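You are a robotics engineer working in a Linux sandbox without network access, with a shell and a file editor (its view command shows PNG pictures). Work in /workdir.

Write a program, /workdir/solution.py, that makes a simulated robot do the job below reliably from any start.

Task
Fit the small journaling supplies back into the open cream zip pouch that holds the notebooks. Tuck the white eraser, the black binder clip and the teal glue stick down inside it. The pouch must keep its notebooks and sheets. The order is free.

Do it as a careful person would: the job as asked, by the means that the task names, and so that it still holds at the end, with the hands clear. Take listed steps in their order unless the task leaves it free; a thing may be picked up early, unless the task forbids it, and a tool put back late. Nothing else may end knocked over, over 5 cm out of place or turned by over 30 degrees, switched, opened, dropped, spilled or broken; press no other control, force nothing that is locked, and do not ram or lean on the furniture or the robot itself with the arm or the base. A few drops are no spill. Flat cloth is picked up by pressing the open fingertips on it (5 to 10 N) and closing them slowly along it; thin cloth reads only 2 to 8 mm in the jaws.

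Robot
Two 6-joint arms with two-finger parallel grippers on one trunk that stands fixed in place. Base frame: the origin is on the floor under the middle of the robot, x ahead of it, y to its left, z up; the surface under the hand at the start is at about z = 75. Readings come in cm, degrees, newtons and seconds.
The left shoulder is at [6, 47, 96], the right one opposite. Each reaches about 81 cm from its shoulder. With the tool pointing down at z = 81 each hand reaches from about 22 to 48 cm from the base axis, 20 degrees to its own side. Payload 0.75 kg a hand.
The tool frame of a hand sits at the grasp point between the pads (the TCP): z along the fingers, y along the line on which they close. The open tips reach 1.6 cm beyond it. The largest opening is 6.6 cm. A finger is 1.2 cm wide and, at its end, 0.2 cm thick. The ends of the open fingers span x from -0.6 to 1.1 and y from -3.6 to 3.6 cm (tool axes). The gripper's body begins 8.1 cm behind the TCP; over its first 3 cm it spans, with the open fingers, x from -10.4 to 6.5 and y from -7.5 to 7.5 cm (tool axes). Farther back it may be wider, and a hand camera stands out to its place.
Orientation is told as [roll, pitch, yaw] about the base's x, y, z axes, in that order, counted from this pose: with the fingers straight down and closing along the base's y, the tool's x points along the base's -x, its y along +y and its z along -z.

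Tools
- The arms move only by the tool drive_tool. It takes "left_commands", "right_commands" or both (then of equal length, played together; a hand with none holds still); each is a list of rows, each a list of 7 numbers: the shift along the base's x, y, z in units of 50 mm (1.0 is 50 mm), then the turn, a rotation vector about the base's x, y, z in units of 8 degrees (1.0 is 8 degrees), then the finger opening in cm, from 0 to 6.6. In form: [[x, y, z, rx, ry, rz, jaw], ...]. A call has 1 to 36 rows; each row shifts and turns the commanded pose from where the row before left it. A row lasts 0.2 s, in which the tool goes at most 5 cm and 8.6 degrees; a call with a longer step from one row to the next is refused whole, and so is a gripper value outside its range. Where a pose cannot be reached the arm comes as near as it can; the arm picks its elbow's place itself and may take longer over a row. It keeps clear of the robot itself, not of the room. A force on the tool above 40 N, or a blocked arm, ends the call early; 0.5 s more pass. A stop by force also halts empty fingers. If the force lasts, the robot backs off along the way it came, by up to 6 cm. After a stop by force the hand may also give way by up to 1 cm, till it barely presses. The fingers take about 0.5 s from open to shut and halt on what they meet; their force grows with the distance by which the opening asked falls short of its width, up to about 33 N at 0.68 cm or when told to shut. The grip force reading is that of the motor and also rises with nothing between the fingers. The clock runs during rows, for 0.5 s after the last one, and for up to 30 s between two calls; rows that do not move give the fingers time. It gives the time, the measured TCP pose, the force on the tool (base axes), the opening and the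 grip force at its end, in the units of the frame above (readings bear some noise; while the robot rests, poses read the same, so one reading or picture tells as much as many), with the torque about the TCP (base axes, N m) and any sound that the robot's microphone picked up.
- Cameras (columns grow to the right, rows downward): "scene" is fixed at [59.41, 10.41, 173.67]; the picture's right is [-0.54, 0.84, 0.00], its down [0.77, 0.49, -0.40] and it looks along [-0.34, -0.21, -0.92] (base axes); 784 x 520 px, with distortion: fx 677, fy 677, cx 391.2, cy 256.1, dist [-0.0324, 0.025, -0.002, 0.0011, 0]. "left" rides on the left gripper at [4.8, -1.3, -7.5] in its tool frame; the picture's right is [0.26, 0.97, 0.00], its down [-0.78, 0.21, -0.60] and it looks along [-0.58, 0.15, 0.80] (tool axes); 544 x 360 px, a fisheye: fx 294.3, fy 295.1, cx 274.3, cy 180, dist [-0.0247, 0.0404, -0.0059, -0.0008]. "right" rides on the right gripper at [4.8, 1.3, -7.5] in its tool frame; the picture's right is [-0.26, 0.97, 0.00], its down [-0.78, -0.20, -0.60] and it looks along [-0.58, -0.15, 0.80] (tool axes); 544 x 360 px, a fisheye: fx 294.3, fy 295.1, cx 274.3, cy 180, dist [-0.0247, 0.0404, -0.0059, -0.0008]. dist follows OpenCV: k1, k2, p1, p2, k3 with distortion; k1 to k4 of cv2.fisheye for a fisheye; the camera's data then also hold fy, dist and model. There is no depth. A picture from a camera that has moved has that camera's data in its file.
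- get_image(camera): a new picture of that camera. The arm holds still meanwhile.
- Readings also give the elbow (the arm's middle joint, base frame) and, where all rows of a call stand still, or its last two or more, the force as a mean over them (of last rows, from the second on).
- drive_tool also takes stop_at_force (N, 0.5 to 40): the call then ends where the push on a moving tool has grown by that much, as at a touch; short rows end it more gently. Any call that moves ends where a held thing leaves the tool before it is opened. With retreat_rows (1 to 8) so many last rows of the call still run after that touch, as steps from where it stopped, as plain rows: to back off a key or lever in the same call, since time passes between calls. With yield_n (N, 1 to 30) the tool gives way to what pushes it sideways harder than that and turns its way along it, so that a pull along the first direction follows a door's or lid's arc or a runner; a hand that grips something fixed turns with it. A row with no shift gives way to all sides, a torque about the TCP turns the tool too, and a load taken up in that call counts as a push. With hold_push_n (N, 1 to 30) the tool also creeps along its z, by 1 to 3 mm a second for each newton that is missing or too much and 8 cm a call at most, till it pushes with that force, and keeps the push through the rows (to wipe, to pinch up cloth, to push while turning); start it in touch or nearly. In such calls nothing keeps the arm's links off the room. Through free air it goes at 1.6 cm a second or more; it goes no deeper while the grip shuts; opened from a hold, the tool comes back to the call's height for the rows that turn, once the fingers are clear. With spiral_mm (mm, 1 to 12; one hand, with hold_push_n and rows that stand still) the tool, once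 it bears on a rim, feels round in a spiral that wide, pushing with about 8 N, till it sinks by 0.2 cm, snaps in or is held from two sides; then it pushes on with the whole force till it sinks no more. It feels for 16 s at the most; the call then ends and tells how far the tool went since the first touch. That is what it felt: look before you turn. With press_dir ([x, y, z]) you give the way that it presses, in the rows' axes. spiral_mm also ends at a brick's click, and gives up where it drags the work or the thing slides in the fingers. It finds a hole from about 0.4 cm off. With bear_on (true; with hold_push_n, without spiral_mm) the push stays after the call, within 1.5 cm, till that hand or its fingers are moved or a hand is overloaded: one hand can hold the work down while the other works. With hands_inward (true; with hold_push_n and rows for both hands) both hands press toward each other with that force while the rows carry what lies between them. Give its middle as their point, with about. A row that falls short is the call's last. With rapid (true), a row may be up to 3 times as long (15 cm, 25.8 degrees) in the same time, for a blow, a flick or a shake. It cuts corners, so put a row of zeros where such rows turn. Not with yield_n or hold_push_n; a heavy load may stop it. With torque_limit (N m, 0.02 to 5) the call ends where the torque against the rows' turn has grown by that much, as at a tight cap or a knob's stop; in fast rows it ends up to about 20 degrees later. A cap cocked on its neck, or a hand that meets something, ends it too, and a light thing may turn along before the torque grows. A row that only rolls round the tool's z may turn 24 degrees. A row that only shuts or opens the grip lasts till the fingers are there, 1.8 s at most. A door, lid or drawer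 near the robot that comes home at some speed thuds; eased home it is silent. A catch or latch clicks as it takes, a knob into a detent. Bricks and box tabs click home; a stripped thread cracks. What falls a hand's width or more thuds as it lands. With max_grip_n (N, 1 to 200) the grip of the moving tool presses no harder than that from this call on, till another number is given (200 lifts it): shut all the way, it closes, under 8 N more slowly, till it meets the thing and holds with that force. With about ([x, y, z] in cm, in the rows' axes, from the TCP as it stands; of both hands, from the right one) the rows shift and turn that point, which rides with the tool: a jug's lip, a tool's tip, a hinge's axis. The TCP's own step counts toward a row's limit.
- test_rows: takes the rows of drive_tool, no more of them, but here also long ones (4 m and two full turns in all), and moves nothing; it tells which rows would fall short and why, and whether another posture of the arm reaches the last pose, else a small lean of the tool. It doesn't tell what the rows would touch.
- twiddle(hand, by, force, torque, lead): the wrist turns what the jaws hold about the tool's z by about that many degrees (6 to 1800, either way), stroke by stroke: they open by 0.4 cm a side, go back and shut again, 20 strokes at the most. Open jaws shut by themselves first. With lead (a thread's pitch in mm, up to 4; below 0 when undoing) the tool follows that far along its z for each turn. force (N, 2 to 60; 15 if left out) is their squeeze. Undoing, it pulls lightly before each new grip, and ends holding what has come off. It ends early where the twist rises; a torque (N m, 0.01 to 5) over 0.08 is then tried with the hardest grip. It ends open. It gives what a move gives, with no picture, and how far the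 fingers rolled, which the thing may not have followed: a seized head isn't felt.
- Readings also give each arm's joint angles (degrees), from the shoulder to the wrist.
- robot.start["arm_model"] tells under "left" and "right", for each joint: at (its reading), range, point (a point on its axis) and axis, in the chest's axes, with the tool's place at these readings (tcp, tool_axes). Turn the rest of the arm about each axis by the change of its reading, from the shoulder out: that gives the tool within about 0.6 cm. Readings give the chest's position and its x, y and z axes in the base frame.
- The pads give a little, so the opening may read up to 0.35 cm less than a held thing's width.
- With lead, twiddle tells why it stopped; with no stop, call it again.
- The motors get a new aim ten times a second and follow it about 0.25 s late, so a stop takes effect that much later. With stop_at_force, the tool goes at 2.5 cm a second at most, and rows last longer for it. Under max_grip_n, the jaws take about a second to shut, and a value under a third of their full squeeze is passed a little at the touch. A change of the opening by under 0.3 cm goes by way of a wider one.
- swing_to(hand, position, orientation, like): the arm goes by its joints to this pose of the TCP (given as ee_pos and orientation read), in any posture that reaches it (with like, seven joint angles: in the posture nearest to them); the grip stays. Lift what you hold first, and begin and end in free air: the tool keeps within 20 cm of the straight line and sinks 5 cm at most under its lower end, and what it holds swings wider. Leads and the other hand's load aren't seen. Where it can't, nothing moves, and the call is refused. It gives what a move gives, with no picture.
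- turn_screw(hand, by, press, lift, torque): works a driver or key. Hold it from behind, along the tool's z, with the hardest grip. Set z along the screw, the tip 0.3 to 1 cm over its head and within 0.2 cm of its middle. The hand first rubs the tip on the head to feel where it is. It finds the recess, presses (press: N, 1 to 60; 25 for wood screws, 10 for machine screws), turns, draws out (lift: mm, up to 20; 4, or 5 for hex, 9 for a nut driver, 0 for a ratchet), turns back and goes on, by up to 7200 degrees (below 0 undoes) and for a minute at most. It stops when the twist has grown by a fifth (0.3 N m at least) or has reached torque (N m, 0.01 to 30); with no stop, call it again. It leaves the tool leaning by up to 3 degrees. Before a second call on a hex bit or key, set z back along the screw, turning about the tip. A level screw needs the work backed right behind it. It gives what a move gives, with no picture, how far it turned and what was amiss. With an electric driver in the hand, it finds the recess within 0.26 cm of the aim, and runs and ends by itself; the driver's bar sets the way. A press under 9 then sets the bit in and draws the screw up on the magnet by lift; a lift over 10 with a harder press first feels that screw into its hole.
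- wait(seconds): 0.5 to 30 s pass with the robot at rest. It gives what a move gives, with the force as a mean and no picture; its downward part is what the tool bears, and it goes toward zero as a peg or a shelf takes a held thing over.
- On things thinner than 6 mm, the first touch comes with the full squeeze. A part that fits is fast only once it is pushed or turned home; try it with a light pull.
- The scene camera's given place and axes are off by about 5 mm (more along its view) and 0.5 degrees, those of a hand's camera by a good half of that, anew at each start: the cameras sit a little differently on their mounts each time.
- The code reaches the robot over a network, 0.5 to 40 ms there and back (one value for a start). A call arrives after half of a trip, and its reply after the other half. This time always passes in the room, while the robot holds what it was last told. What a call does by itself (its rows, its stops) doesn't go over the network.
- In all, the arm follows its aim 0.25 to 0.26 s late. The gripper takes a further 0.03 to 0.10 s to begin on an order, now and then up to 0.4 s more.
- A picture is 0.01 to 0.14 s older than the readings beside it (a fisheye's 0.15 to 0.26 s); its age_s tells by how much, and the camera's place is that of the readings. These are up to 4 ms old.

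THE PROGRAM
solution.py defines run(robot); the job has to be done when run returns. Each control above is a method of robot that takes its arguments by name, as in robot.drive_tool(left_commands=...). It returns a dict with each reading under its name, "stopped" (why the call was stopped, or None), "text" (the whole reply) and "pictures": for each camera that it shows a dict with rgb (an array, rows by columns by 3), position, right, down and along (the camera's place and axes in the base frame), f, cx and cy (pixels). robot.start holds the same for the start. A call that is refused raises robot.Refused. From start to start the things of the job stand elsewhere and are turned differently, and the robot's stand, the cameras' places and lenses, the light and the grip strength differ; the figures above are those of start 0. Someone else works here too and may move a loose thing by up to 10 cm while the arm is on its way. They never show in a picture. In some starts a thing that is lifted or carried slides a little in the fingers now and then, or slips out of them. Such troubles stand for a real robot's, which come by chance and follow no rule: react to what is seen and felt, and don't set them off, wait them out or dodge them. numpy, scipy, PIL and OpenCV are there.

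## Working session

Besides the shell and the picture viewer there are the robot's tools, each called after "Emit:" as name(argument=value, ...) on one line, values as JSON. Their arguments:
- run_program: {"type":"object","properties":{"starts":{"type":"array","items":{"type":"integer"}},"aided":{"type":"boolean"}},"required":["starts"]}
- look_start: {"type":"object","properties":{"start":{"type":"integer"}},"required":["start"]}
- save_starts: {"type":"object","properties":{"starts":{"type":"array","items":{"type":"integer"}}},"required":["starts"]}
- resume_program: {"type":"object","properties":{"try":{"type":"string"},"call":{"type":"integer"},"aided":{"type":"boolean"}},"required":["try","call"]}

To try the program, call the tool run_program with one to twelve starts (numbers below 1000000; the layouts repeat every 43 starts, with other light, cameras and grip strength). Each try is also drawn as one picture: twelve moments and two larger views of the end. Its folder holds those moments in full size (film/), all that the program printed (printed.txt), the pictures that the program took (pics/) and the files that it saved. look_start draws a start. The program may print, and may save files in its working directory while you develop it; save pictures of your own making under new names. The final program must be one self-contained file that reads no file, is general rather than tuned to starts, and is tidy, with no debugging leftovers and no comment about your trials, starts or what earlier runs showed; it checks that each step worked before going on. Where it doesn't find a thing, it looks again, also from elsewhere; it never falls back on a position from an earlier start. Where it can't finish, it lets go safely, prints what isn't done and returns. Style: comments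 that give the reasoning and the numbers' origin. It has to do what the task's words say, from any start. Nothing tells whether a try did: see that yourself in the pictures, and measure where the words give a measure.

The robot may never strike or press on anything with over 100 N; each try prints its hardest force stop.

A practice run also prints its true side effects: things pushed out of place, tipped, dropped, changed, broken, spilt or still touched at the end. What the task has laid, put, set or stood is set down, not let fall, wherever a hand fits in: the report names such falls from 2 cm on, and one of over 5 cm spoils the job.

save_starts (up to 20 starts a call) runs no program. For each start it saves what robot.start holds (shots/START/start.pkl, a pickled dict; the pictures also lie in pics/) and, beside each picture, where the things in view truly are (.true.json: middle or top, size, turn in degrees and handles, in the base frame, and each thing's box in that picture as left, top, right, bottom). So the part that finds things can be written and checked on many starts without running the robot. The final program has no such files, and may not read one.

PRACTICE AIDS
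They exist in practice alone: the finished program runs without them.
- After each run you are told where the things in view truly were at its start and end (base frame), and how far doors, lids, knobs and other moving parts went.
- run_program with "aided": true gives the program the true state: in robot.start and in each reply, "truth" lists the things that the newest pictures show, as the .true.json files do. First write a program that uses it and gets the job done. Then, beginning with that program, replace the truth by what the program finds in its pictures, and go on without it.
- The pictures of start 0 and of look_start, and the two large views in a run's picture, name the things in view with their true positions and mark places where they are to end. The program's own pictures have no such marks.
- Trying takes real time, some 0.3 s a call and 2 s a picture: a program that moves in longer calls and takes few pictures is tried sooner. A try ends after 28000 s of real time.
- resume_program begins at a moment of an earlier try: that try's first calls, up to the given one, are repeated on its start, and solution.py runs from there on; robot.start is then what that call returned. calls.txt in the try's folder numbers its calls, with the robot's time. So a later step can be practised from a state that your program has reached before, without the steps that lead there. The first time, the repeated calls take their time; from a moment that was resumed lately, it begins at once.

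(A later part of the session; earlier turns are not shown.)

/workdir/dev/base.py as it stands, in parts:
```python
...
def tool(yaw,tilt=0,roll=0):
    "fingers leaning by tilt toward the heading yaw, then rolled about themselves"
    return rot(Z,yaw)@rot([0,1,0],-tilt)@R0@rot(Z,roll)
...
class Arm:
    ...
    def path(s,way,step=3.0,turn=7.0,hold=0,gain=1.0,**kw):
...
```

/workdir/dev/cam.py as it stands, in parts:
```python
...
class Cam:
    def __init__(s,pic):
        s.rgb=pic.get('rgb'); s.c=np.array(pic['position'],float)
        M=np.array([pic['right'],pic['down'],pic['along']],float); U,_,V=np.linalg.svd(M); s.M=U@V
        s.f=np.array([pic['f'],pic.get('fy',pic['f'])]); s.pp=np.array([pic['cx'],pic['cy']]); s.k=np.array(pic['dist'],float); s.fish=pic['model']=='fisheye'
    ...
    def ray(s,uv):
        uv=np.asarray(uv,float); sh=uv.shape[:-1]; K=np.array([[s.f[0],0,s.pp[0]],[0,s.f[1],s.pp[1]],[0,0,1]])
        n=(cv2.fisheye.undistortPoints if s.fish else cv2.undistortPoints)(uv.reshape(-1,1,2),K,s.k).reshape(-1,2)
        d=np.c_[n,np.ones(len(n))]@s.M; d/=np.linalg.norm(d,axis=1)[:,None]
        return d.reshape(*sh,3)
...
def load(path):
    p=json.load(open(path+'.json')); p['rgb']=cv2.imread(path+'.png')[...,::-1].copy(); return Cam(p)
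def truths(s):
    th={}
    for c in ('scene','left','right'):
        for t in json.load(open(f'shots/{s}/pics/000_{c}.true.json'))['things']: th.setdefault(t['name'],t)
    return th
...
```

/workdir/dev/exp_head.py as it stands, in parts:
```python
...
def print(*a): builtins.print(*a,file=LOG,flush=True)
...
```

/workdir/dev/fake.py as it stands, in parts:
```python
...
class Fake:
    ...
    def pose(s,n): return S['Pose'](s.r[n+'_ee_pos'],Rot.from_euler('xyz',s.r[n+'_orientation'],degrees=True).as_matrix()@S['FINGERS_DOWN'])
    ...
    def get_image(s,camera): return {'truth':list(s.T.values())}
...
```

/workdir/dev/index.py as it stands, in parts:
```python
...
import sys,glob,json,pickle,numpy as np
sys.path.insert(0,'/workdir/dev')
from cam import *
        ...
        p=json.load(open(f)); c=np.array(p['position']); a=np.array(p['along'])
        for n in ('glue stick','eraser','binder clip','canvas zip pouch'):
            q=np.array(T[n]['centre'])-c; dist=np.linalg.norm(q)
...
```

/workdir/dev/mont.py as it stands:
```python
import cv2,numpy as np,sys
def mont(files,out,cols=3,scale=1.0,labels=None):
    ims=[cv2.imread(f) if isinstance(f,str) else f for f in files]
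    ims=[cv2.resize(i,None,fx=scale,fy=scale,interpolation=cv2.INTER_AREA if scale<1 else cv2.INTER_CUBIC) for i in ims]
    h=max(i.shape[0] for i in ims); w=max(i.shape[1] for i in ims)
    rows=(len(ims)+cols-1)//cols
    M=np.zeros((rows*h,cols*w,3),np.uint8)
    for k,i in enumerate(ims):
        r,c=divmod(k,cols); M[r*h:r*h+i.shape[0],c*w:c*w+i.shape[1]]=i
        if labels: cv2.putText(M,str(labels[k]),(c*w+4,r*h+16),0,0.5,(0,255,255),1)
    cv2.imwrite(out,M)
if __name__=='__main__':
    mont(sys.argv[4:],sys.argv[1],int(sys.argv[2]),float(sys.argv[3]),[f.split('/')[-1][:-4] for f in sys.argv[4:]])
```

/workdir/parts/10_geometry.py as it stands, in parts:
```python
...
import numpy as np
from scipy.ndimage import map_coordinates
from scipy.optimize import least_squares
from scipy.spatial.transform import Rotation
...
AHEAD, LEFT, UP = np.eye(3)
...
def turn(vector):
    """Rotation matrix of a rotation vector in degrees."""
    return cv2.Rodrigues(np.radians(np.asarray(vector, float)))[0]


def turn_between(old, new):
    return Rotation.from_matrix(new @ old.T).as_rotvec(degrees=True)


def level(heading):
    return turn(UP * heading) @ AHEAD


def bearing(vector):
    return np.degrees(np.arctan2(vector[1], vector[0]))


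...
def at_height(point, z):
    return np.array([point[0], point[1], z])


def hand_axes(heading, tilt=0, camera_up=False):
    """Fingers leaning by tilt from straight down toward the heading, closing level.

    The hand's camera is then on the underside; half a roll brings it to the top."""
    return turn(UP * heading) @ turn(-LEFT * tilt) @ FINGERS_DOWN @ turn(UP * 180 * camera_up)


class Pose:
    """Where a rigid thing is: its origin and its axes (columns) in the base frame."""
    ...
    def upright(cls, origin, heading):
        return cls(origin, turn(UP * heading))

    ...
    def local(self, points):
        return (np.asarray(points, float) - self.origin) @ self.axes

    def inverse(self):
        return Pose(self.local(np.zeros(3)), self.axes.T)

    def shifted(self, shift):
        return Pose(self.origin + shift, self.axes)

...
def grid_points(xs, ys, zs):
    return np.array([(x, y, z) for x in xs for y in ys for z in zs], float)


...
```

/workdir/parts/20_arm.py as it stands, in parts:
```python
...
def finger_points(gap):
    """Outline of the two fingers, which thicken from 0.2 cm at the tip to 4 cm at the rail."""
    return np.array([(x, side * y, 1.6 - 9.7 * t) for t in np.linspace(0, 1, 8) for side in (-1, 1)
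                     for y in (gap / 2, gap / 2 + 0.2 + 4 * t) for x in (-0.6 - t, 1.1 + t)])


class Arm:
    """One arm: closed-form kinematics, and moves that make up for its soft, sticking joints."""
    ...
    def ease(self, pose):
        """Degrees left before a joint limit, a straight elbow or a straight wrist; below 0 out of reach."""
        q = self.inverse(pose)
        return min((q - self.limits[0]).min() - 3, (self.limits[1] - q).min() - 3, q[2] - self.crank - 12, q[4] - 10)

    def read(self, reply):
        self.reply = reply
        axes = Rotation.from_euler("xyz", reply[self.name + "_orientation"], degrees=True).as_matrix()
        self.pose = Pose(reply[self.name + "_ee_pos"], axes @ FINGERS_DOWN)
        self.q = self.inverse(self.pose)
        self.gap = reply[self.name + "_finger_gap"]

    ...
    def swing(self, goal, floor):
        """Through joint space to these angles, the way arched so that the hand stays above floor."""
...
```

View /workdir/view/m.png

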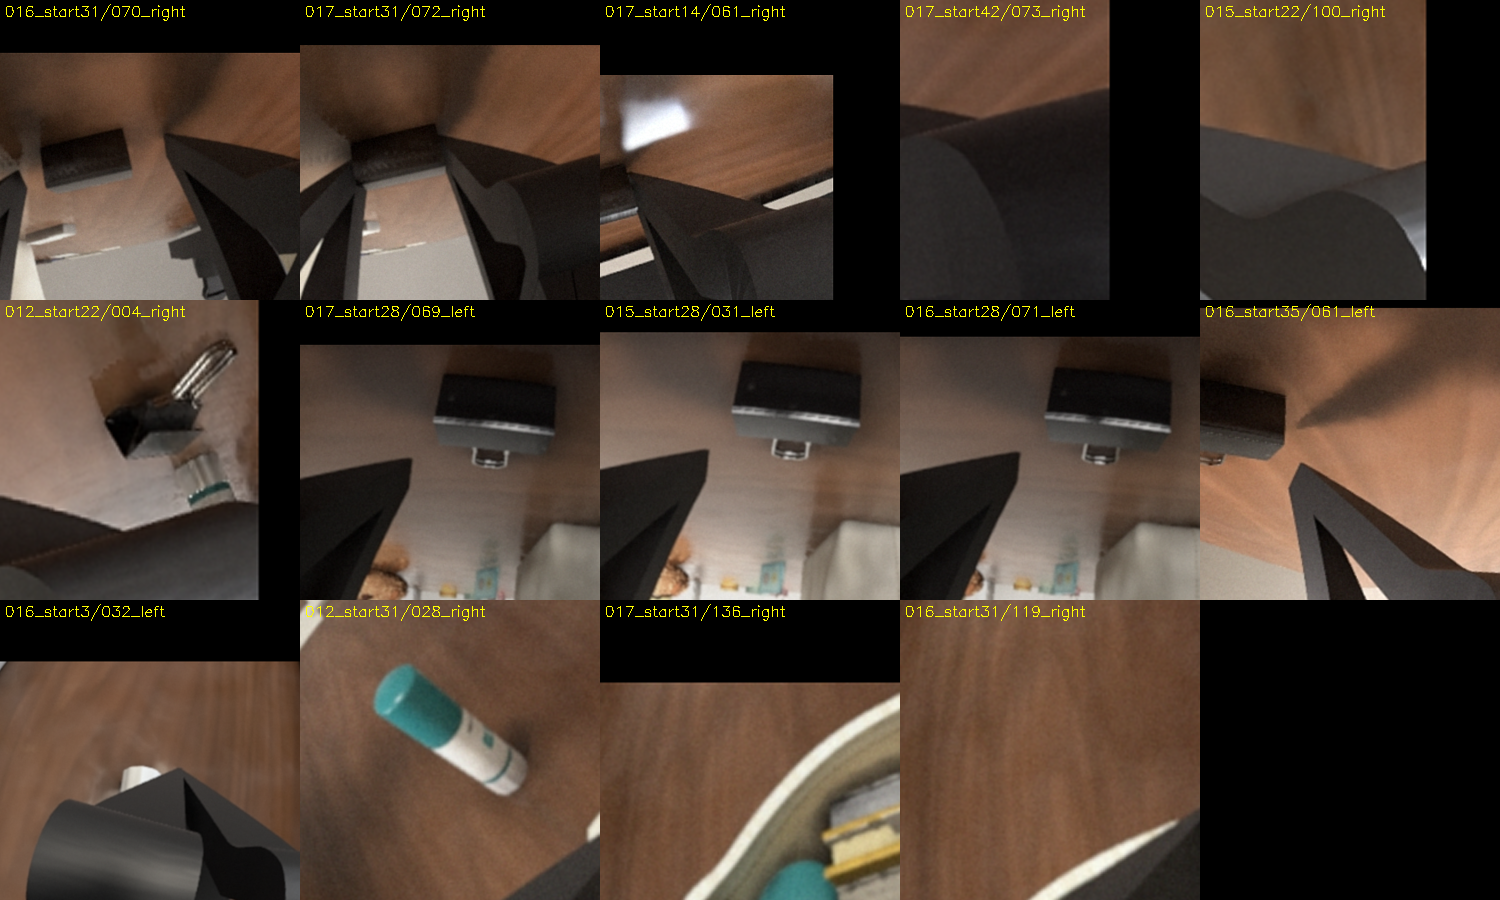

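```bash
cd /workdir && cat > parts/30_vision.py <<'E'


# ---------------------------------------------------------------- seeing

# What sets a surface off from its surroundings, as weights on the logarithms of red, green and
# blue. Only differences across an edge are used, so exposure and colour cast drop out. The wooden
# table is poor in blue and rich in red: white shows best in the one, black in the other.
PALE, DARK, TEAL, YELLOW, PLAIN = np.array([[0, 0, 2.5], [-2.5, 0, 0], [-2.0, 2.0, 0], [1.5, 1.5, -3.0], [0, 0, 0]])


class Picture:
    """A picture with its camera's model. A hand's own fingers are blanked out."""

    def __init__(self, shot, fingers=()):
        u, _, v = np.linalg.svd(np.transpose([shot["right"], shot["down"], shot["along"]]))
        self.camera = Pose(shot["position"], u @ v)
        self.focal, self.centre = np.array([shot["f"], shot["fy"]]), np.array([shot["cx"], shot["cy"]])
        self.lens, self.fisheye = np.array(shot["dist"], float), shot["model"] == "fisheye"
        self.rgb = np.asarray(shot["rgb"], np.float32)
        self.free = np.ones(self.rgb.shape[:2], np.float32)
        for finger in fingers:
            cv2.fillConvexPoly(self.free, cv2.convexHull(np.int32(self.pixels(finger))), 0)
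        self.layers = {}

    def pixels(self, points):
        x, y, z = np.moveaxis(self.camera.local(points), -1, 0)
        k = self.lens
        if self.fisheye:
            radius = np.hypot(x, y) + 1e-9
            angle = np.minimum(np.arctan2(radius, z), 1.5)
            scale = angle * np.polyval([*k[::-1], 1], angle ** 2) / radius
            return np.stack([x * scale, y * scale], -1) * self.focal + self.centre
        x, y = x / z, y / z
        r2 = x * x + y * y
        scale = np.polyval([k[4], k[1], k[0], 1], r2) + 2 * (k[2] * y + k[3] * x)
        return np.stack([x * scale + k[3] * r2, y * scale + k[2] * r2], -1) * self.focal + self.centre

    def pixels_per_cm(self, point):
        return self.focal[0] / np.linalg.norm(point - self.camera.origin)

    def layer(self, blur):
        """At this blur: the log colours, and each edge's sharpness with its doubled direction."""
        if blur not in self.layers:
            smooth = cv2.GaussianBlur(self.rgb, (0, 0), blur)
            down, right = np.gradient(smooth, axis=(0, 1))
            energy = (right ** 2 + down ** 2).sum(2) + 1e-6
            # Divided by the energy around it, a lone edge peaks near 1 whatever its contrast.
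            # The floor, a slope of 1 to 4 grey levels across the blur, keeps grain and wood figure out.
            floor = 3 * ((1 + smooth.mean(2) / 85) / blur) ** 2
            scale = self.free / np.sqrt(energy * (4.4 * cv2.GaussianBlur(energy, (0, 0), 3 * blur + 1) + floor))
            edges = np.dstack([(right ** 2 - down ** 2).sum(2) * scale, 2 * (right * down).sum(2) * scale, self.free])
            self.layers[blur] = np.log(smooth + 12), edges
        return self.layers[blur]

    def evidence(self, outline, origins, axes, blur):
        """For each pose: the mean support (-1 to 1) for the outline, and the share of it in view."""
        colours, edges = self.layer(blur)
        points, steps, tones = outline
        at, ahead = (self.pixels(origins[:, None] + p @ axes.transpose(0, 2, 1)) for p in (points, points + steps))
        along = (ahead - at) / (np.linalg.norm(ahead - at, axis=-1, keepdims=True) + 1e-9)
        inward = along[..., ::-1] * [1, -1]
        edge = sample(edges, at)
        sharp = edge[..., 0] * (inward[..., 0] ** 2 - inward[..., 1] ** 2) + edge[..., 1] * 2 * inward.prod(-1)
        reach = max(1.5 * blur + 0.5, 0.2 * self.pixels_per_cm(origins[0]))
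        contrast = np.tanh(((sample(colours, at + reach * inward) - sample(colours, at - reach * inward)) * tones).sum(-1))
        support = np.where(tones.any(1), (sharp + contrast * edge[..., 2]) / 2, sharp)
        return support.mean(1), edge[..., 2].mean(1)


def sample(image, pixels):
    return cv2.remap(image, np.float32(pixels), None, cv2.INTER_LINEAR)


class Solid:
    """A convex part of a thing, of one tone."""

    def __init__(self, corners, tone):
        hull = ConvexHull(corners)
        self.planes, self.tone = hull.equations, tone
        # Each edge once per face it bounds, running anticlockwise as seen from outside that face.
        ends, faces = [], []
        for face, (triangle, neighbours) in enumerate(zip(hull.points[hull.simplices], hull.neighbors)):
            sense = int(np.sign(np.cross(triangle[1] - triangle[0], triangle[2] - triangle[0]) @ self.planes[face, :3]))
            ends += [[triangle[(k + sense) % 3], triangle[(k - sense) % 3]] for k in range(3)]
            faces += [[face, neighbour] for neighbour in neighbours]
        self.ends, self.faces = np.array(ends), np.array(faces)

    def contour(self, eye):
        front = (self.planes @ [*eye, 1] > 0)[self.faces]
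        return [(start, end, self.tone, 1) for start, end in self.ends[front[:, 0] & ~front[:, 1]]]

    def hides(self, points, eye):
        normals = self.planes[:, :3].T
        rate = (eye - points) @ normals + 1e-9
        crossing = -(points @ normals + self.planes[:, 3] + 0.04) / rate
        return np.where(rate < 0, crossing, 0).max(1) < np.where(rate > 0, crossing, 1).min(1)


def polyline(points, tone, weight=1):
    """Fixed lines of a shape; seen from above, the toned surface lies to their left."""
    points = np.array(points, float)
    return [(start, end, tone, weight) for start, end in zip(points, points[1:])]


class Shape:
    """What a thing looks like: the contours of its solids, and fixed lines."""

    def __init__(self, solids=(), lines=()):
        self.solids, self.lines = solids, list(lines)

    def outline(self, eye, count):
        """Points spread evenly over the lines as seen from eye, with their directions and tones."""
        lines = self.lines + [line for solid in self.solids for line in solid.contour(eye)]
        starts, ends, tones, weights = map(np.array, zip(*lines))
        lengths = weights * np.linalg.norm(np.cross(ends - starts, eye - starts), axis=1) / ((eye - starts) ** 2).sum(1)
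        totals = np.cumsum([0, *lengths])
        place = np.interp((np.arange(count) + 0.5) / count * totals[-1], totals, np.arange(len(totals)))
        line = place.astype(int)
        steps = (ends - starts)[line]
        points = starts[line] + steps * (place - line)[:, None]
        shown = ~np.any([np.zeros(count, bool), *(solid.hides(points, eye) for solid in self.solids)], 0)
        return points[shown], 0.02 * steps[shown], tones[line][shown]


class Sighting:
    def __init__(self, pose, support, in_view):
        self.pose, self.in_view = pose, in_view
        self.quality = support / max(in_view, 0.3)


def fit(picture, shape, guess, shifts, turns, effort=3000):
    """The pose near guess whose outline the picture supports best.

    shifts and turns are rows of vectors (cm, degrees): the ways in which the guess may be wrong,
    each as long as its standard deviation. A swarm of poses is drawn from them and then bred,
    on a less and less blurred picture."""
    ways = np.vstack([np.pad(shifts, ((0, 0), (0, 3))), np.pad(turns, ((0, 0), (3, 0)))]) if len(turns) else np.pad(shifts, ((0, 0), (0, 3)))
    random = np.random.default_rng(0)
    swarm = random.normal(size=(effort, len(ways))) * random.uniform(0.3, 1.3, (effort, 1))
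    scale = picture.pixels_per_cm(guess.origin)
    # A step of 1 cm, or of 20 degrees, moves an outline by about 1 cm.
    stride = np.minimum(1 / np.linalg.norm(ways / [1, 1, 1, 20, 20, 20], axis=1), 2)
    best = guess
    for width in np.geomspace(0.3, 0.02, 14):
        blur = max(0.8, round(width * scale * 0.6))
        change = swarm @ ways
        origins = guess.origin + change[:, :3]
        axes = Rotation.from_rotvec(change[:, 3:], degrees=True).as_matrix() @ guess.axes
        outline = shape.outline(best.local(picture.camera.origin), 48 if width > 0.2 else 110)
        support, in_view = picture.evidence(outline, origins, axes, blur)
        order = np.argsort(0.004 * (swarm ** 2).sum(1) - support)[:24]
        best = Pose(origins[order[0]], axes[order[0]])
        sighting = Sighting(best, support[order[0]], in_view[order[0]])
        parent, one, other = swarm[order[random.integers(24, size=(3, effort // 10))]]
        swarm = np.vstack([swarm[order], parent + 0.6 * (one - other) + random.normal(size=parent.shape) * width * stride * 0.7])
    return sighting
E
cat > parts/40_things.py <<'E'


# ---------------------------------------------------------------- the things

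def barrel(*rings):
    return [(x, radius * np.cos(angle), radius * np.sin(angle)) for x, radius in rings for angle in np.arange(20) * np.pi / 10]


# A supply's frame sits in the middle of its bounding box. x runs along it, from the end that the
# jaws take to the foot that goes into the pouch first; y runs across the jaws.
GLUE_SHAPE = Shape([Solid(barrel((-4.85, 0.5), (-4.7, 1.0), (-4.35, 1.24), (-1.3, 1.24)), TEAL),
                    Solid(barrel((-1.3, 1.17), (4.85, 1.17)), PALE)])
ERASER_SHAPE = Shape([Solid(grid_points([-3.1, 3.1], [-1.08, 1.08], [-0.6, 0.57]), PALE)])
CLIP_SHAPE = Shape([Solid([(x, y, z) for x, z in ((-2.65, -0.85), (-2.3, 0.85), (-0.7, -0.45), (-0.7, -0.7)) for y in (-1.6, 1.6)], DARK)],
                   polyline([(-0.6, 0.5, -0.5), (2.3, 0.65, -0.6), (2.6, 0.4, -0.6), (2.6, -0.4, -0.6), (2.3, -0.65, -0.6), (-0.6, -0.5, -0.5)], PLAIN, 0.6))
E
sed -i 's/^from scipy.ndimage import map_coordinates$//; s/^from scipy.optimize import least_squares$/from scipy.spatial import ConvexHull/' parts/10_geometry.py && sed -i '3{/^$/d}' parts/10_geometry.py && head -6 parts/10_geometry.py
cat > dev/lib.py <<'E'
import glob,json,pickle,sys,time
sys.path.insert(0,'/workdir/dev')
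for _f in sorted(glob.glob('/workdir/parts/*.py')): exec(compile(open(_f).read(),_f,'exec'))
from mont import mont
from cam import truths
def shot(path):
    p=json.load(open(path+'.json')); p['rgb']=cv2.imread(path+'.png')[...,::-1].copy(); return p
def tool_of(sh,side):
    "tool pose from the camera's pose"
    r=np.array([.26*side,.97,0]); d=np.array([-.78,.205*side,-.6]); a=np.array([-.58,.15*side,.8])
    u,_,v=np.linalg.svd(np.array([r,d,a]).T); mount=Pose([4.83,-1.28*side,-7.54],u@v)
    u,_,v=np.linalg.svd(np.transpose([sh['right'],sh['down'],sh['along']])); return Pose(sh['position'],u@v)@mount.inverse()
def pic(path,gap=None):
    sh=shot(path)
    if 'scene' in path or gap is None: return Picture(sh)
    T=tool_of(sh,1 if 'left' in path else -1); F=finger_points(gap)
    P=Picture(sh,[T.place(F[F[:,1]*s>0]) for s in (-1,1)]); P.tool=T; return P
def draw(P,shape,pose,size,out=300,also=(),centre=None,text=''):
    c=pose.origin if centre is None else centre
    a,b=P.pixels(c); k=P.pixels_per_cm(c)*size/out
    im=cv2.warpAffine(np.uint8(P.rgb[...,::-1]),np.array([[k,0,a-out/2*k],[0,k,b-out/2*k]]),(out,out),flags=cv2.INTER_CUBIC|cv2.WARP_INVERSE_MAP)
    for p,col in [*((q,(255,128,0)) for q in also),(pose,(0,255,0))]:
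        pts=shape.outline(p.local(P.camera.origin),90 if size<16 else 160)[0]
        for u in (P.pixels(p.place(pts))-[a,b])/k+out/2: cv2.circle(im,tuple(np.int32(u*16)),14,col,-1,cv2.LINE_AA,4)
    cv2.putText(im,text,(3,out-5),0,.45,(0,255,255),1)
    return im
def true_pose(t):
    n=t['name']
    if n=='glue stick': return Pose(t['centre'],turn(LEFT*90))
    if n=='canvas zip pouch':
        k=np.array(t['corners']); return Pose.upright(at_height(t['centre'],75),bearing(k[0]-k[1]+k[3]-k[2]))
    return Pose.upright(t['centre'],t['yaw']+(90 if n=='binder clip' else 0))
E
cat > dev/t_low.py <<'E'
from lib import *
I=pickle.load(open('/workdir/dev/index.pkl','rb'))
name=sys.argv[1]; lo,hi=map(float,sys.argv[2:4]); seen={}
for f,s,n,d,z,a in I:
    if (a>-.5)==(name!='g') and lo<z<hi and n[0]==name: seen.setdefault((n,s,f.split('/')[3][:3]>'014'),f)
ims=[];lab=[]
for (n,s,_),f in sorted(seen.items())[:20]:
    P=pic(f,6.2); g=true_pose(truths(s)[n]); S={'g':GLUE_SHAPE,'e':ERASER_SHAPE,'b':CLIP_SHAPE}[name]
    t=time.time(); r=fit(P,S,g,np.eye(3)*1.2,np.diag([3,3,7.])); t=time.time()-t
    d=g.local(r.pose.origin); w=turn_between(g.axes,r.pose.axes)@g.axes
    ims.append(draw(P,S,r.pose,6,text=f'{d.round(1)} {w.round()}',centre=r.pose.place([-1.5 if name!='g' else -4,0,0]))); lab.append(f'{s} q{r.quality:.2f} v{r.in_view:.2f} {t:.1f}s')
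mont(ims,'/workdir/view/m.png',5,1,lab)
E
cd dev && python t_low.py b 81 83.5
```

```text
import cv2
import numpy as np
from scipy.spatial import ConvexHull
from scipy.spatial.transform import Rotation

# ---------------------------------------------------------------- geometry (cm, degrees)Traceback (most recent call last):
  File "/workdir/dev/t_low.py", line 8, in <module>
    P=pic(f,6.2); g=true_pose(truths(s)[n]); S={'g':GLUE_SHAPE,'e':ERASER_SHAPE,'b':CLIP_SHAPE}[name]
                              ~~~~~~^^^
  File "/workdir/dev/cam.py", line 29, in truths
    for t in json.load(open(f'shots/{s}/pics/000_{c}.true.json'))['things']: th.setdefault(t['name'],t)
                       ~~~~^^^^^^^^^^^^^^^^^^^^^^^^^^^^^^^^^^^^^
FileNotFoundError: [Errno 2] No such file or directory: 'shots/3/pics/000_scene.true.json'
```

View /workdir/view/m.png

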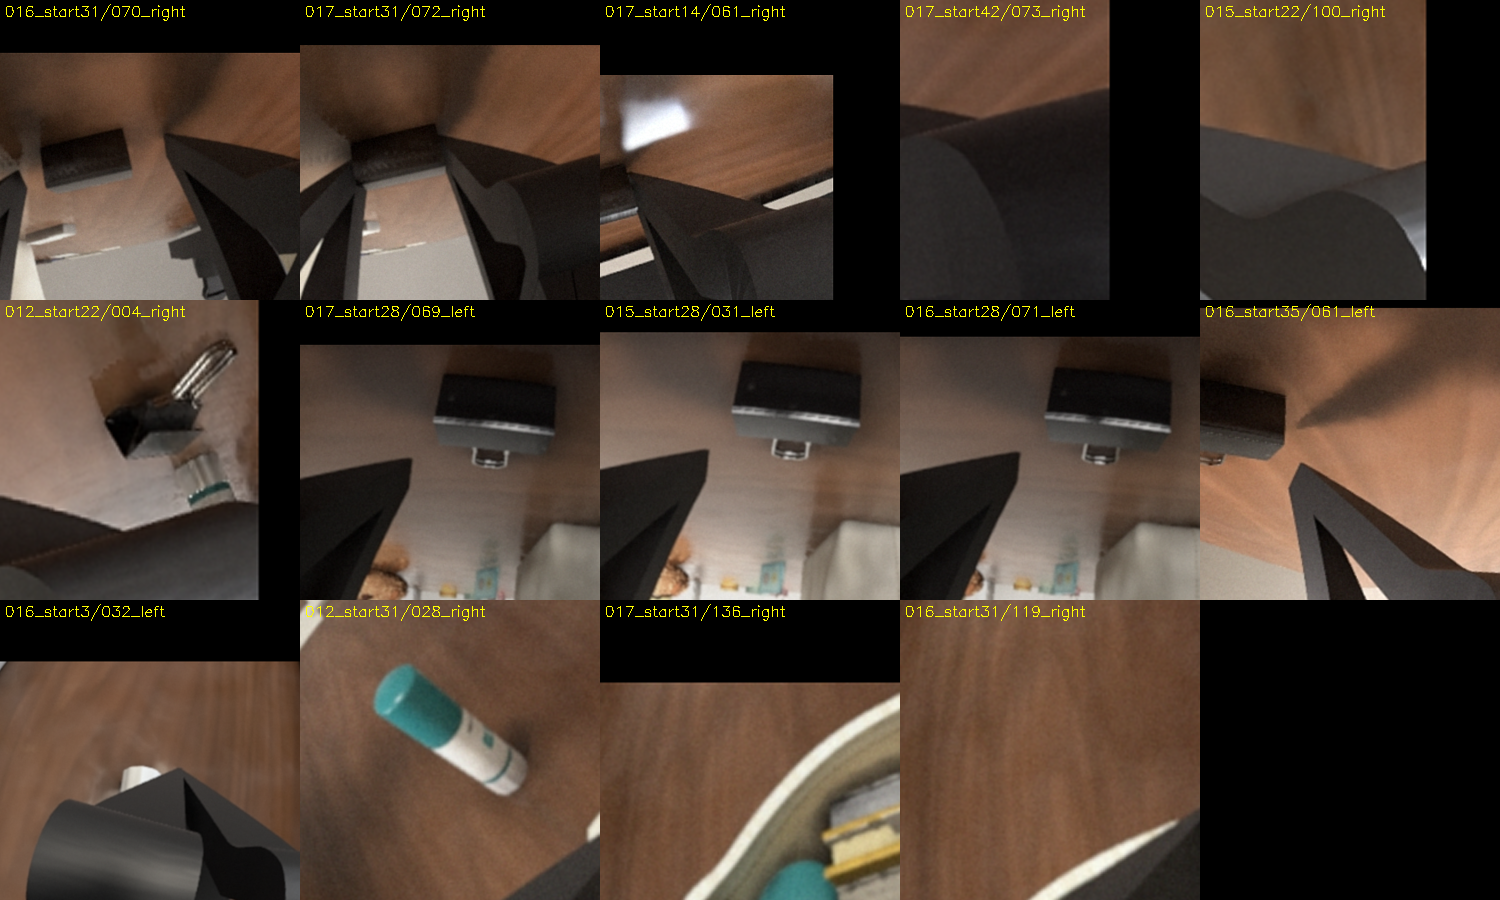

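```bash
cd /workdir && sed -i "s#f'shots/#f'/workdir/shots/#" dev/cam.py && cd dev && python t_low.py b 81 83.5
```

```text
(no output)
```

View /workdir/view/m.png

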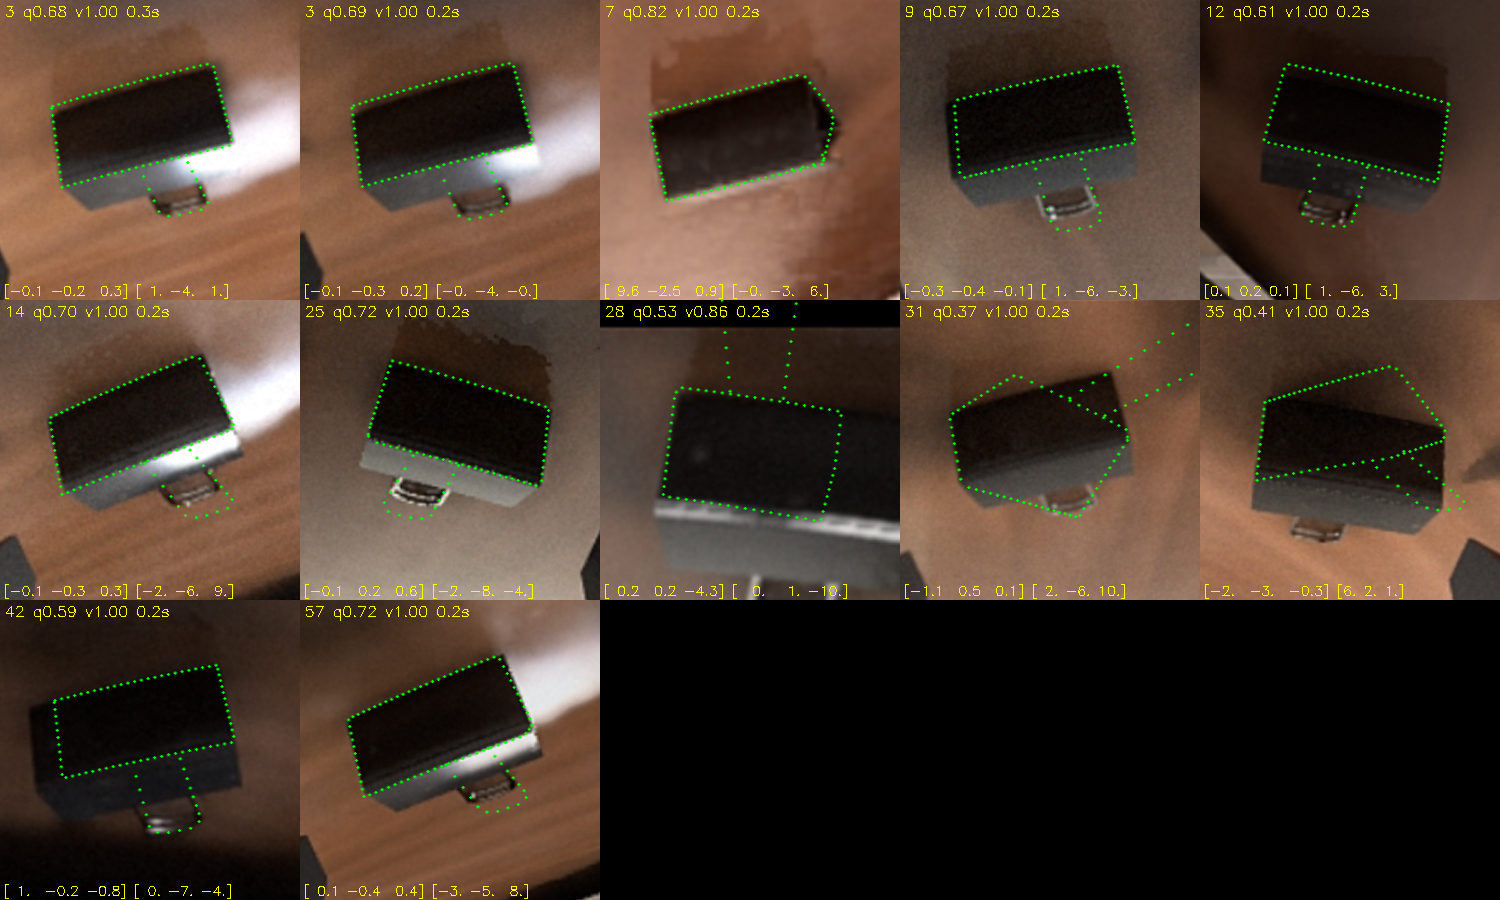

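```bash
cd /workdir && cat > dev/exp6.py <<'E'
def run(robot):
    arms=[Arm(robot,'left'),Arm(robot,'right')]
    for a in arms: a.swing(a.PARKED,100)
    T={t['name']:t for t in robot.get_image(camera='scene')['truth']}
    for n in ('binder clip','eraser','glue stick'):
        t=T[n]; c=np.array(t['centre']); a=arms[0] if c[1]>0 else arms[1]
        out=bearing(c-a.shoulder); side=t['yaw']+(90 if n=='eraser' else 0)
        side=out if n=='glue stick' else out+(side-out+90)%180-90
        for b in arms:
            if b is not a: b.swing(b.PARKED,95)
        top=Pose(at_height(c,92)-level(out)*2,hand_axes(out,37,True))
        if a.ease(top)>0: a.swing(a.inverse(top),88); robot.get_image(camera=a.name)
        p=Pose(at_height(c,79.5 if n!='glue stick' else 84)-level(side)*(3 if n!='glue stick' else 8),hand_axes(side,40))
        if a.ease(p)>0 and (p.origin-level(side)*14)[0]>22:
            a.swing(a.inverse(p.shifted(UP*14)),88); a.line(p.shifted(UP*3)); robot.get_image(camera=a.name); a.line(p); robot.get_image(camera=a.name); a.line(p.shifted(UP*14))
E
cat parts/10_geometry.py parts/20_arm.py dev/exp6.py > solution.py
```

```text
(no output)
```

Emit:
run_program(starts=[9,35], aided=true)

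```text
start 9: the program ran to its end; ended at 10 s after 6 calls; force stops 0; side effects: none; picture: runs/018_start9/film.png
truly, at the start (base frame, cm): glue stick middle [33.7, 13.7, 79.8], turned 144.0 degrees; canvas zip pouch middle [57.1, -0.5, 80.8]; eraser middle [24.8, 11.2, 75.6], turned 82.0 degrees; binder clip middle [32.6, -22.7, 75.8], turned -9.0 degrees; pen middle [46.0, -27.1, 76.0], turned -142.0 degrees; pink sticker book cover middle [49.4, -23.4, 75.5], turned to -0.0 degrees (shut 0.0, open 180.0); mesh pen pouch middle [48.2, -28.5, 76.5]; pink sticker book middle [49.3, -23.3, 75.2], turned -45.0 degrees; brush pen middle [48.7, -27.7, 76.1], turned 43.0 degrees; highlighter middle [50.9, -28.7, 76.5], turned 43.0 degrees; sticker sheet middle [56.3, -3.0, 80.7], its own corners [[50.5, -2.3, 75.1], [62.0, -3.9, 75.1], [62.1, -3.5, 86.2], [50.6, -2.0, 86.2]], 10% lying open; grey notebook middle [57.0, -2.0, 80.2], turned 83.0 degrees; pen middle [51.2, -31.0, 76.1], turned -137.0 degrees; grey notebook cover middle [57.2, -1.2, 80.3], turned to -0.0 degrees (shut 0.0, open 180.0); yellow notebook middle [57.7, -0.6, 80.8], turned 82.0 degrees; yellow notebook cover middle [57.8, 0.1, 80.7], turned to 0.0 degrees (shut 0.0, open 180.0)
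truly, at the end (base frame, cm): glue stick middle [33.7, 13.7, 79.8], turned 144.0 degrees; canvas zip pouch middle [57.1, -0.5, 80.8]; eraser middle [24.8, 11.2, 75.6], turned 82.0 degrees; binder clip middle [32.6, -22.7, 75.8], turned -9.0 degrees
truly, parts that move: pink sticker book cover turns from 0 (shut) to 180 (open) degrees: -0 at the start, -0 to -0 on the way, -0 at the end; grey notebook cover turns from 0 (shut) to 180 (open) degrees: -0 at the start, -0 to -0 on the way, -0 at the end; yellow notebook cover turns from 0 (shut) to 180 (open) degrees: 0 at the start, 0 to 0 on the way, 0 at the end

start 35: the program ran to its end; ended at 18 s after 12 calls; force stops 0; side effects: none; picture: runs/018_start35/film.png
truly, at the start (base frame, cm): glue stick middle [35.6, 26.0, 79.8], turned 131.0 degrees; canvas zip pouch middle [58.4, 36.5, 80.8]; eraser middle [29.8, 5.7, 75.6], turned -100.0 degrees; binder clip middle [47.2, 9.2, 75.8], turned -132.0 degrees; zip pull middle [66.3, 41.0, 87.7], turned to -5.5 degrees (shut 0.0, open 25.0)
truly, at the end (base frame, cm): glue stick middle [35.6, 26.0, 79.8], turned 131.0 degrees; canvas zip pouch middle [58.4, 36.5, 80.8]; eraser middle [29.8, 5.7, 75.6], turned -100.0 degrees; binder clip middle [47.2, 9.2, 75.8], turned -132.0 degrees; pen middle [69.4, 9.8, 76.0], turned -97.0 degrees; pink sticker book cover middle [69.1, 14.9, 75.5], turned to -0.0 degrees (shut 0.0, open 180.0); pink sticker book middle [69.0, 14.9, 75.2], turned 0.0 degrees; brush pen middle [71.7, 11.3, 76.1], turned 88.0 degrees; mesh pen pouch middle [71.9, 10.4, 76.5]; grey notebook middle [59.4, 35.4, 80.2], turned 128.0 degrees; highlighter middle [73.9, 12.2, 76.5], turned 88.0 degrees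; grey notebook cover middle [58.9, 36.0, 80.3], turned to -0.0 degrees (shut 0.0, open 180.0); yellow notebook middle [58.9, 36.9, 80.8], turned 127.0 degrees; yellow notebook cover middle [58.5, 37.4, 80.7], turned to 0.0 degrees (shut 0.0, open 180.0); white memo book middle [57.9, 38.1, 80.3], turned -45.0 degrees; pen middle [75.8, 10.8, 76.1], turned -92.0 degrees
truly, parts that move: zip pull turns from 0 (shut) to 25 (open) degrees: -5.5 at the start, -5.5 to -5.5 on the way, -5.5 at the end; pink sticker book cover turns from 0 (shut) to 180 (open) degrees: -0 at the start, -0 to -0 on the way, -0 at the end; grey notebook cover turns from 0 (shut) to 180 (open) degrees: -0 at the start, -0 to -0 on the way, -0 at the end; yellow notebook cover turns from 0 (shut) to 180 (open) degrees: 0 at the start, 0 to 0 on the way, 0 at the end
```

```bash
cd /workdir && ls runs/018*/pics | grep png; cd dev; python - <<'E'
from lib import *
st=pickle.load(open('/workdir/shots/0/start.pkl','rb')); print(st['arm_model']['left']['range'],st['arm_model']['right']['range'])
ims=[];lab=[]
for s in (9,35):
    T=truths(s)
    for f in sorted(glob.glob(f'/workdir/runs/018_start{s}/pics/*.json')):
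        if 'scene' in f or '/000' in f: continue
        im=cv2.imread(f[:-5]+'.png'); ims.append(im[::-1,::-1][150:,100:444]); lab.append(f[-14:])
mont(ims,'/workdir/view/m.png',2,2.2,lab)
E
```

```text
000_left.png
000_right.png
000_scene.png
004_scene.png
009_left.png
011_left.png
000_left.png
000_right.png
000_scene.png
004_scene.png
[[-175.0, 175.0], [-104.0, 70.0], [0.0, 0.0], [2.0, 178.0], [-175.0, 175.0], [-105.0, 126.0], [-175.0, 175.0]] [[-175.0, 175.0], [-104.0, 70.0], [0.0, 0.0], [2.0, 178.0], [-175.0, 175.0], [-105.0, 126.0], [-175.0, 175.0]]
```

View /workdir/view/m.png

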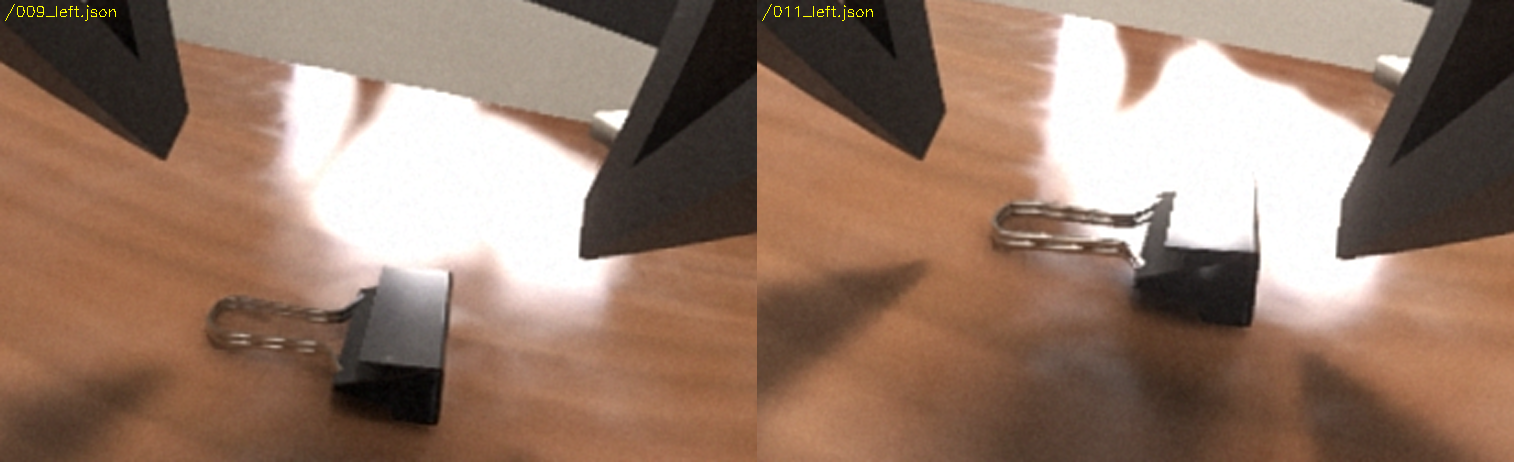

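```bash
cd /workdir/dev; python - <<'E'
from lib import *
ims=[]
for n,(x0,y0) in (('009',(180,240)),('011',(195,205))):
    im=cv2.imread(f'/workdir/runs/018_start35/pics/{n}_left.png')[::-1,::-1][y0:y0+110,x0:x0+140]
    im=np.uint8(255*(im/255)**.55); im=cv2.resize(im,None,fx=5.5,fy=5.5,interpolation=cv2.INTER_CUBIC); ims.append(im)
mont(ims,'/workdir/view/m.png',2,1)
E
```

```text
(no output)
```

View /workdir/view/m.png

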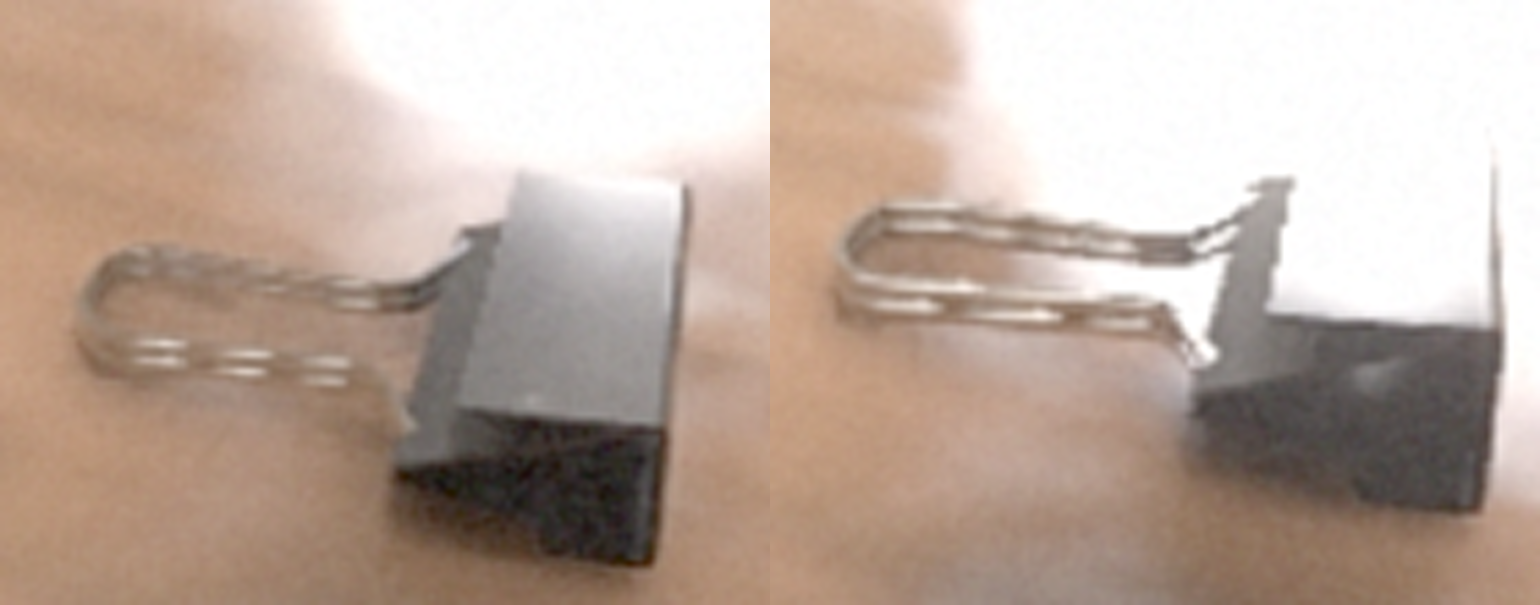

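```bash
cd /workdir/dev; python - <<'E'
from lib import *
from cam import load
from scipy.optimize import least_squares
A,B=[load(f'/workdir/runs/018_start35/pics/{n}_left') for n in ('009','011')]
def px(p,k):
    x0,y0=((180,240),(195,205))[k]; x=(p[0]-770*k+.5)/5.5-.5+x0; y=(p[1]+.5)/5.5-.5+y0; return np.array([543-x,359-y])
pts={'spine top near':((668,428),(1503,330)),'spine top far':((692,185),(1499,152)),'spine bottom near':((652,567),(1481,514)),'plate end near':((456,407),(1266,313)),
'lip near':((395,472),(1192,402)),'lip far':((462,230),(1250,184)),'bottom plate end':((540,553),(1356,500)),'tip':((76,310),(836,266)),'neck near':((350,372),(1150,314)),'neck far':((400,296),(1185,247)),'wide near':((140,354),(900,296)),'wide far':((140,256),(900,213))}
G=true_pose(truths(35)['binder clip'])
R={}
for n,(a,b) in pts.items():
    r=least_squares(lambda p:np.r_[A.px(p)-px(a,0),B.px(p)-px(b,1)],G.origin); R[n]=G.local(r.x); print(f'{n:20s}',R[n].round(2),r.fun.round(1))
# single-view: known y
for k,C in enumerate((A,B)):
    c=G.local(C.c); y0=R['spine top near'][1]; sgn=np.sign(y0); print(k,c.round(1))
    for n,dy in (('spine top near',0),('spine bottom near',0),('plate end near',0),('lip near',0),('bottom plate end',0),('spine top far',3.2),('lip far',3.2),('tip',1.6)):
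        d=C.ray(px(pts[n][k],k))@G.axes; print('  ',f'{n:20s}',(c+d*(y0-sgn*dy-c[1])/d[1]).round(2))
E
```

```text
spine top near       [-2.24  2.32  1.83] [ 2.3  1.3 -2.2 -1.1]
spine top far        [-2.21 -1.61  1.44] [ 0.8  0.4 -0.8 -0.4]
spine bottom near    [-2.48  2.1   0.26] [ 1.9  1.2 -1.8 -1. ]
plate end near       [-0.78  2.41  1.64] [ 3.   1.5 -2.8 -1.3]
lip near             [-0.43  2.32  0.79] [ 3.1  1.6 -2.9 -1.4]
lip far              [-0.3  -0.45  1.17] [ 2.2  1.  -2.1 -0.9]
bottom plate end     [-1.63  2.17  0.21] [ 2.2  1.3 -2.1 -1.1]
tip                  [2.47 1.34 0.53] [ 2.6  0.9 -2.4 -0.9]
neck near            [0.09 1.52 0.92] [ 1.8  0.8 -1.6 -0.7]
neck far             [0.04 0.29 0.86] [ 2.5  1.2 -2.4 -1.1]
wide near            [1.76 1.81 0.71] [ 3.6  1.4 -3.3 -1.3]
wide far             [2.23 0.59 0.7 ] [ 2.9  1.1 -2.7 -1. ]
0 [-1.6 11.1  9. ]
   spine top near       [-2.34  2.32  1.79]
   spine bottom near    [-2.54  2.32  0.43]
   plate end near       [-0.89  2.32  1.52]
   lip near             [-0.57  2.32  0.75]
   bottom plate end     [-1.73  2.32  0.31]
   spine top far        [-2.21 -0.88  1.86]
   lip far              [-0.36 -0.88  0.85]
   tip                  [ 2.59  0.72 -0.01]
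1 [-1.1 11.4  6.7]
   spine top near       [-2.16  2.32  1.86]
   spine bottom near    [-2.37  2.32  0.44]
   plate end near       [-0.67  2.32  1.61]
   lip near             [-0.32  2.32  0.82]
   bottom plate end     [-1.53  2.32  0.34]
   spine top far        [-2.11 -0.88  1.74]
   lip far              [-0.16 -0.88  0.99]
   tip                  [2.81 0.72 0.15]
```

```bash
cd /workdir/dev; python - <<'E'
import re
s=open('/workdir/parts/40_things.py').read()
s=s[:s.index('CLIP_SHAPE')]+'''CLIP_PROFILE = [(-2.45, 0.85), (-1.0, 0.6), (-0.65, -0.2), (-1.25, -0.8), (-2.65, -0.55)]
CLIP_WIRE = np.array([(-0.6, 1.1, -0.2), (-0.1, 0.55, -0.3), (2.1, 0.6, -0.62), (2.58, 0.28, -0.7)])
CLIP_SHAPE = Shape([Solid([(x, y, z) for x, z in CLIP_PROFILE for y in (-1.6, 1.6)], DARK)],
                   polyline([*CLIP_WIRE, *(CLIP_WIRE * [1, -1, 1])[::-1]], PLAIN, 0.6)
                   + polyline([(-2.45, 1.6, 0.85), (-1.0, 1.6, 0.6), (-1.0, -1.6, 0.6), (-2.45, -1.6, 0.85), (-2.45, 1.6, 0.85)], PLAIN, 0.4))
'''
open('/workdir/parts/40_things.py','w').write(s)
s=open('t_low.py').read()
s=s.replace("g=true_pose(truths(s)[n]);","g=true_pose(truths(s)[n]); g=g if name=='g' else Pose.upright(g.origin,bearing(P.tool.axes[:,2]));")
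open('t_low.py','w').write(s)
E
python t_low.py b 81 83.5; cp ../view/m.png ../view/a.png; python t_low.py e 81 83.5; python -c "
import cv2,numpy as np
a=cv2.imread('../view/a.png');b=cv2.imread('../view/m.png'); cv2.imwrite('../view/m.png',cv2.resize(np.vstack([a,b[:900]]),None,fx=.85,fy=.85,interpolation=cv2.INTER_AREA))"
```

```text
(no output)
```

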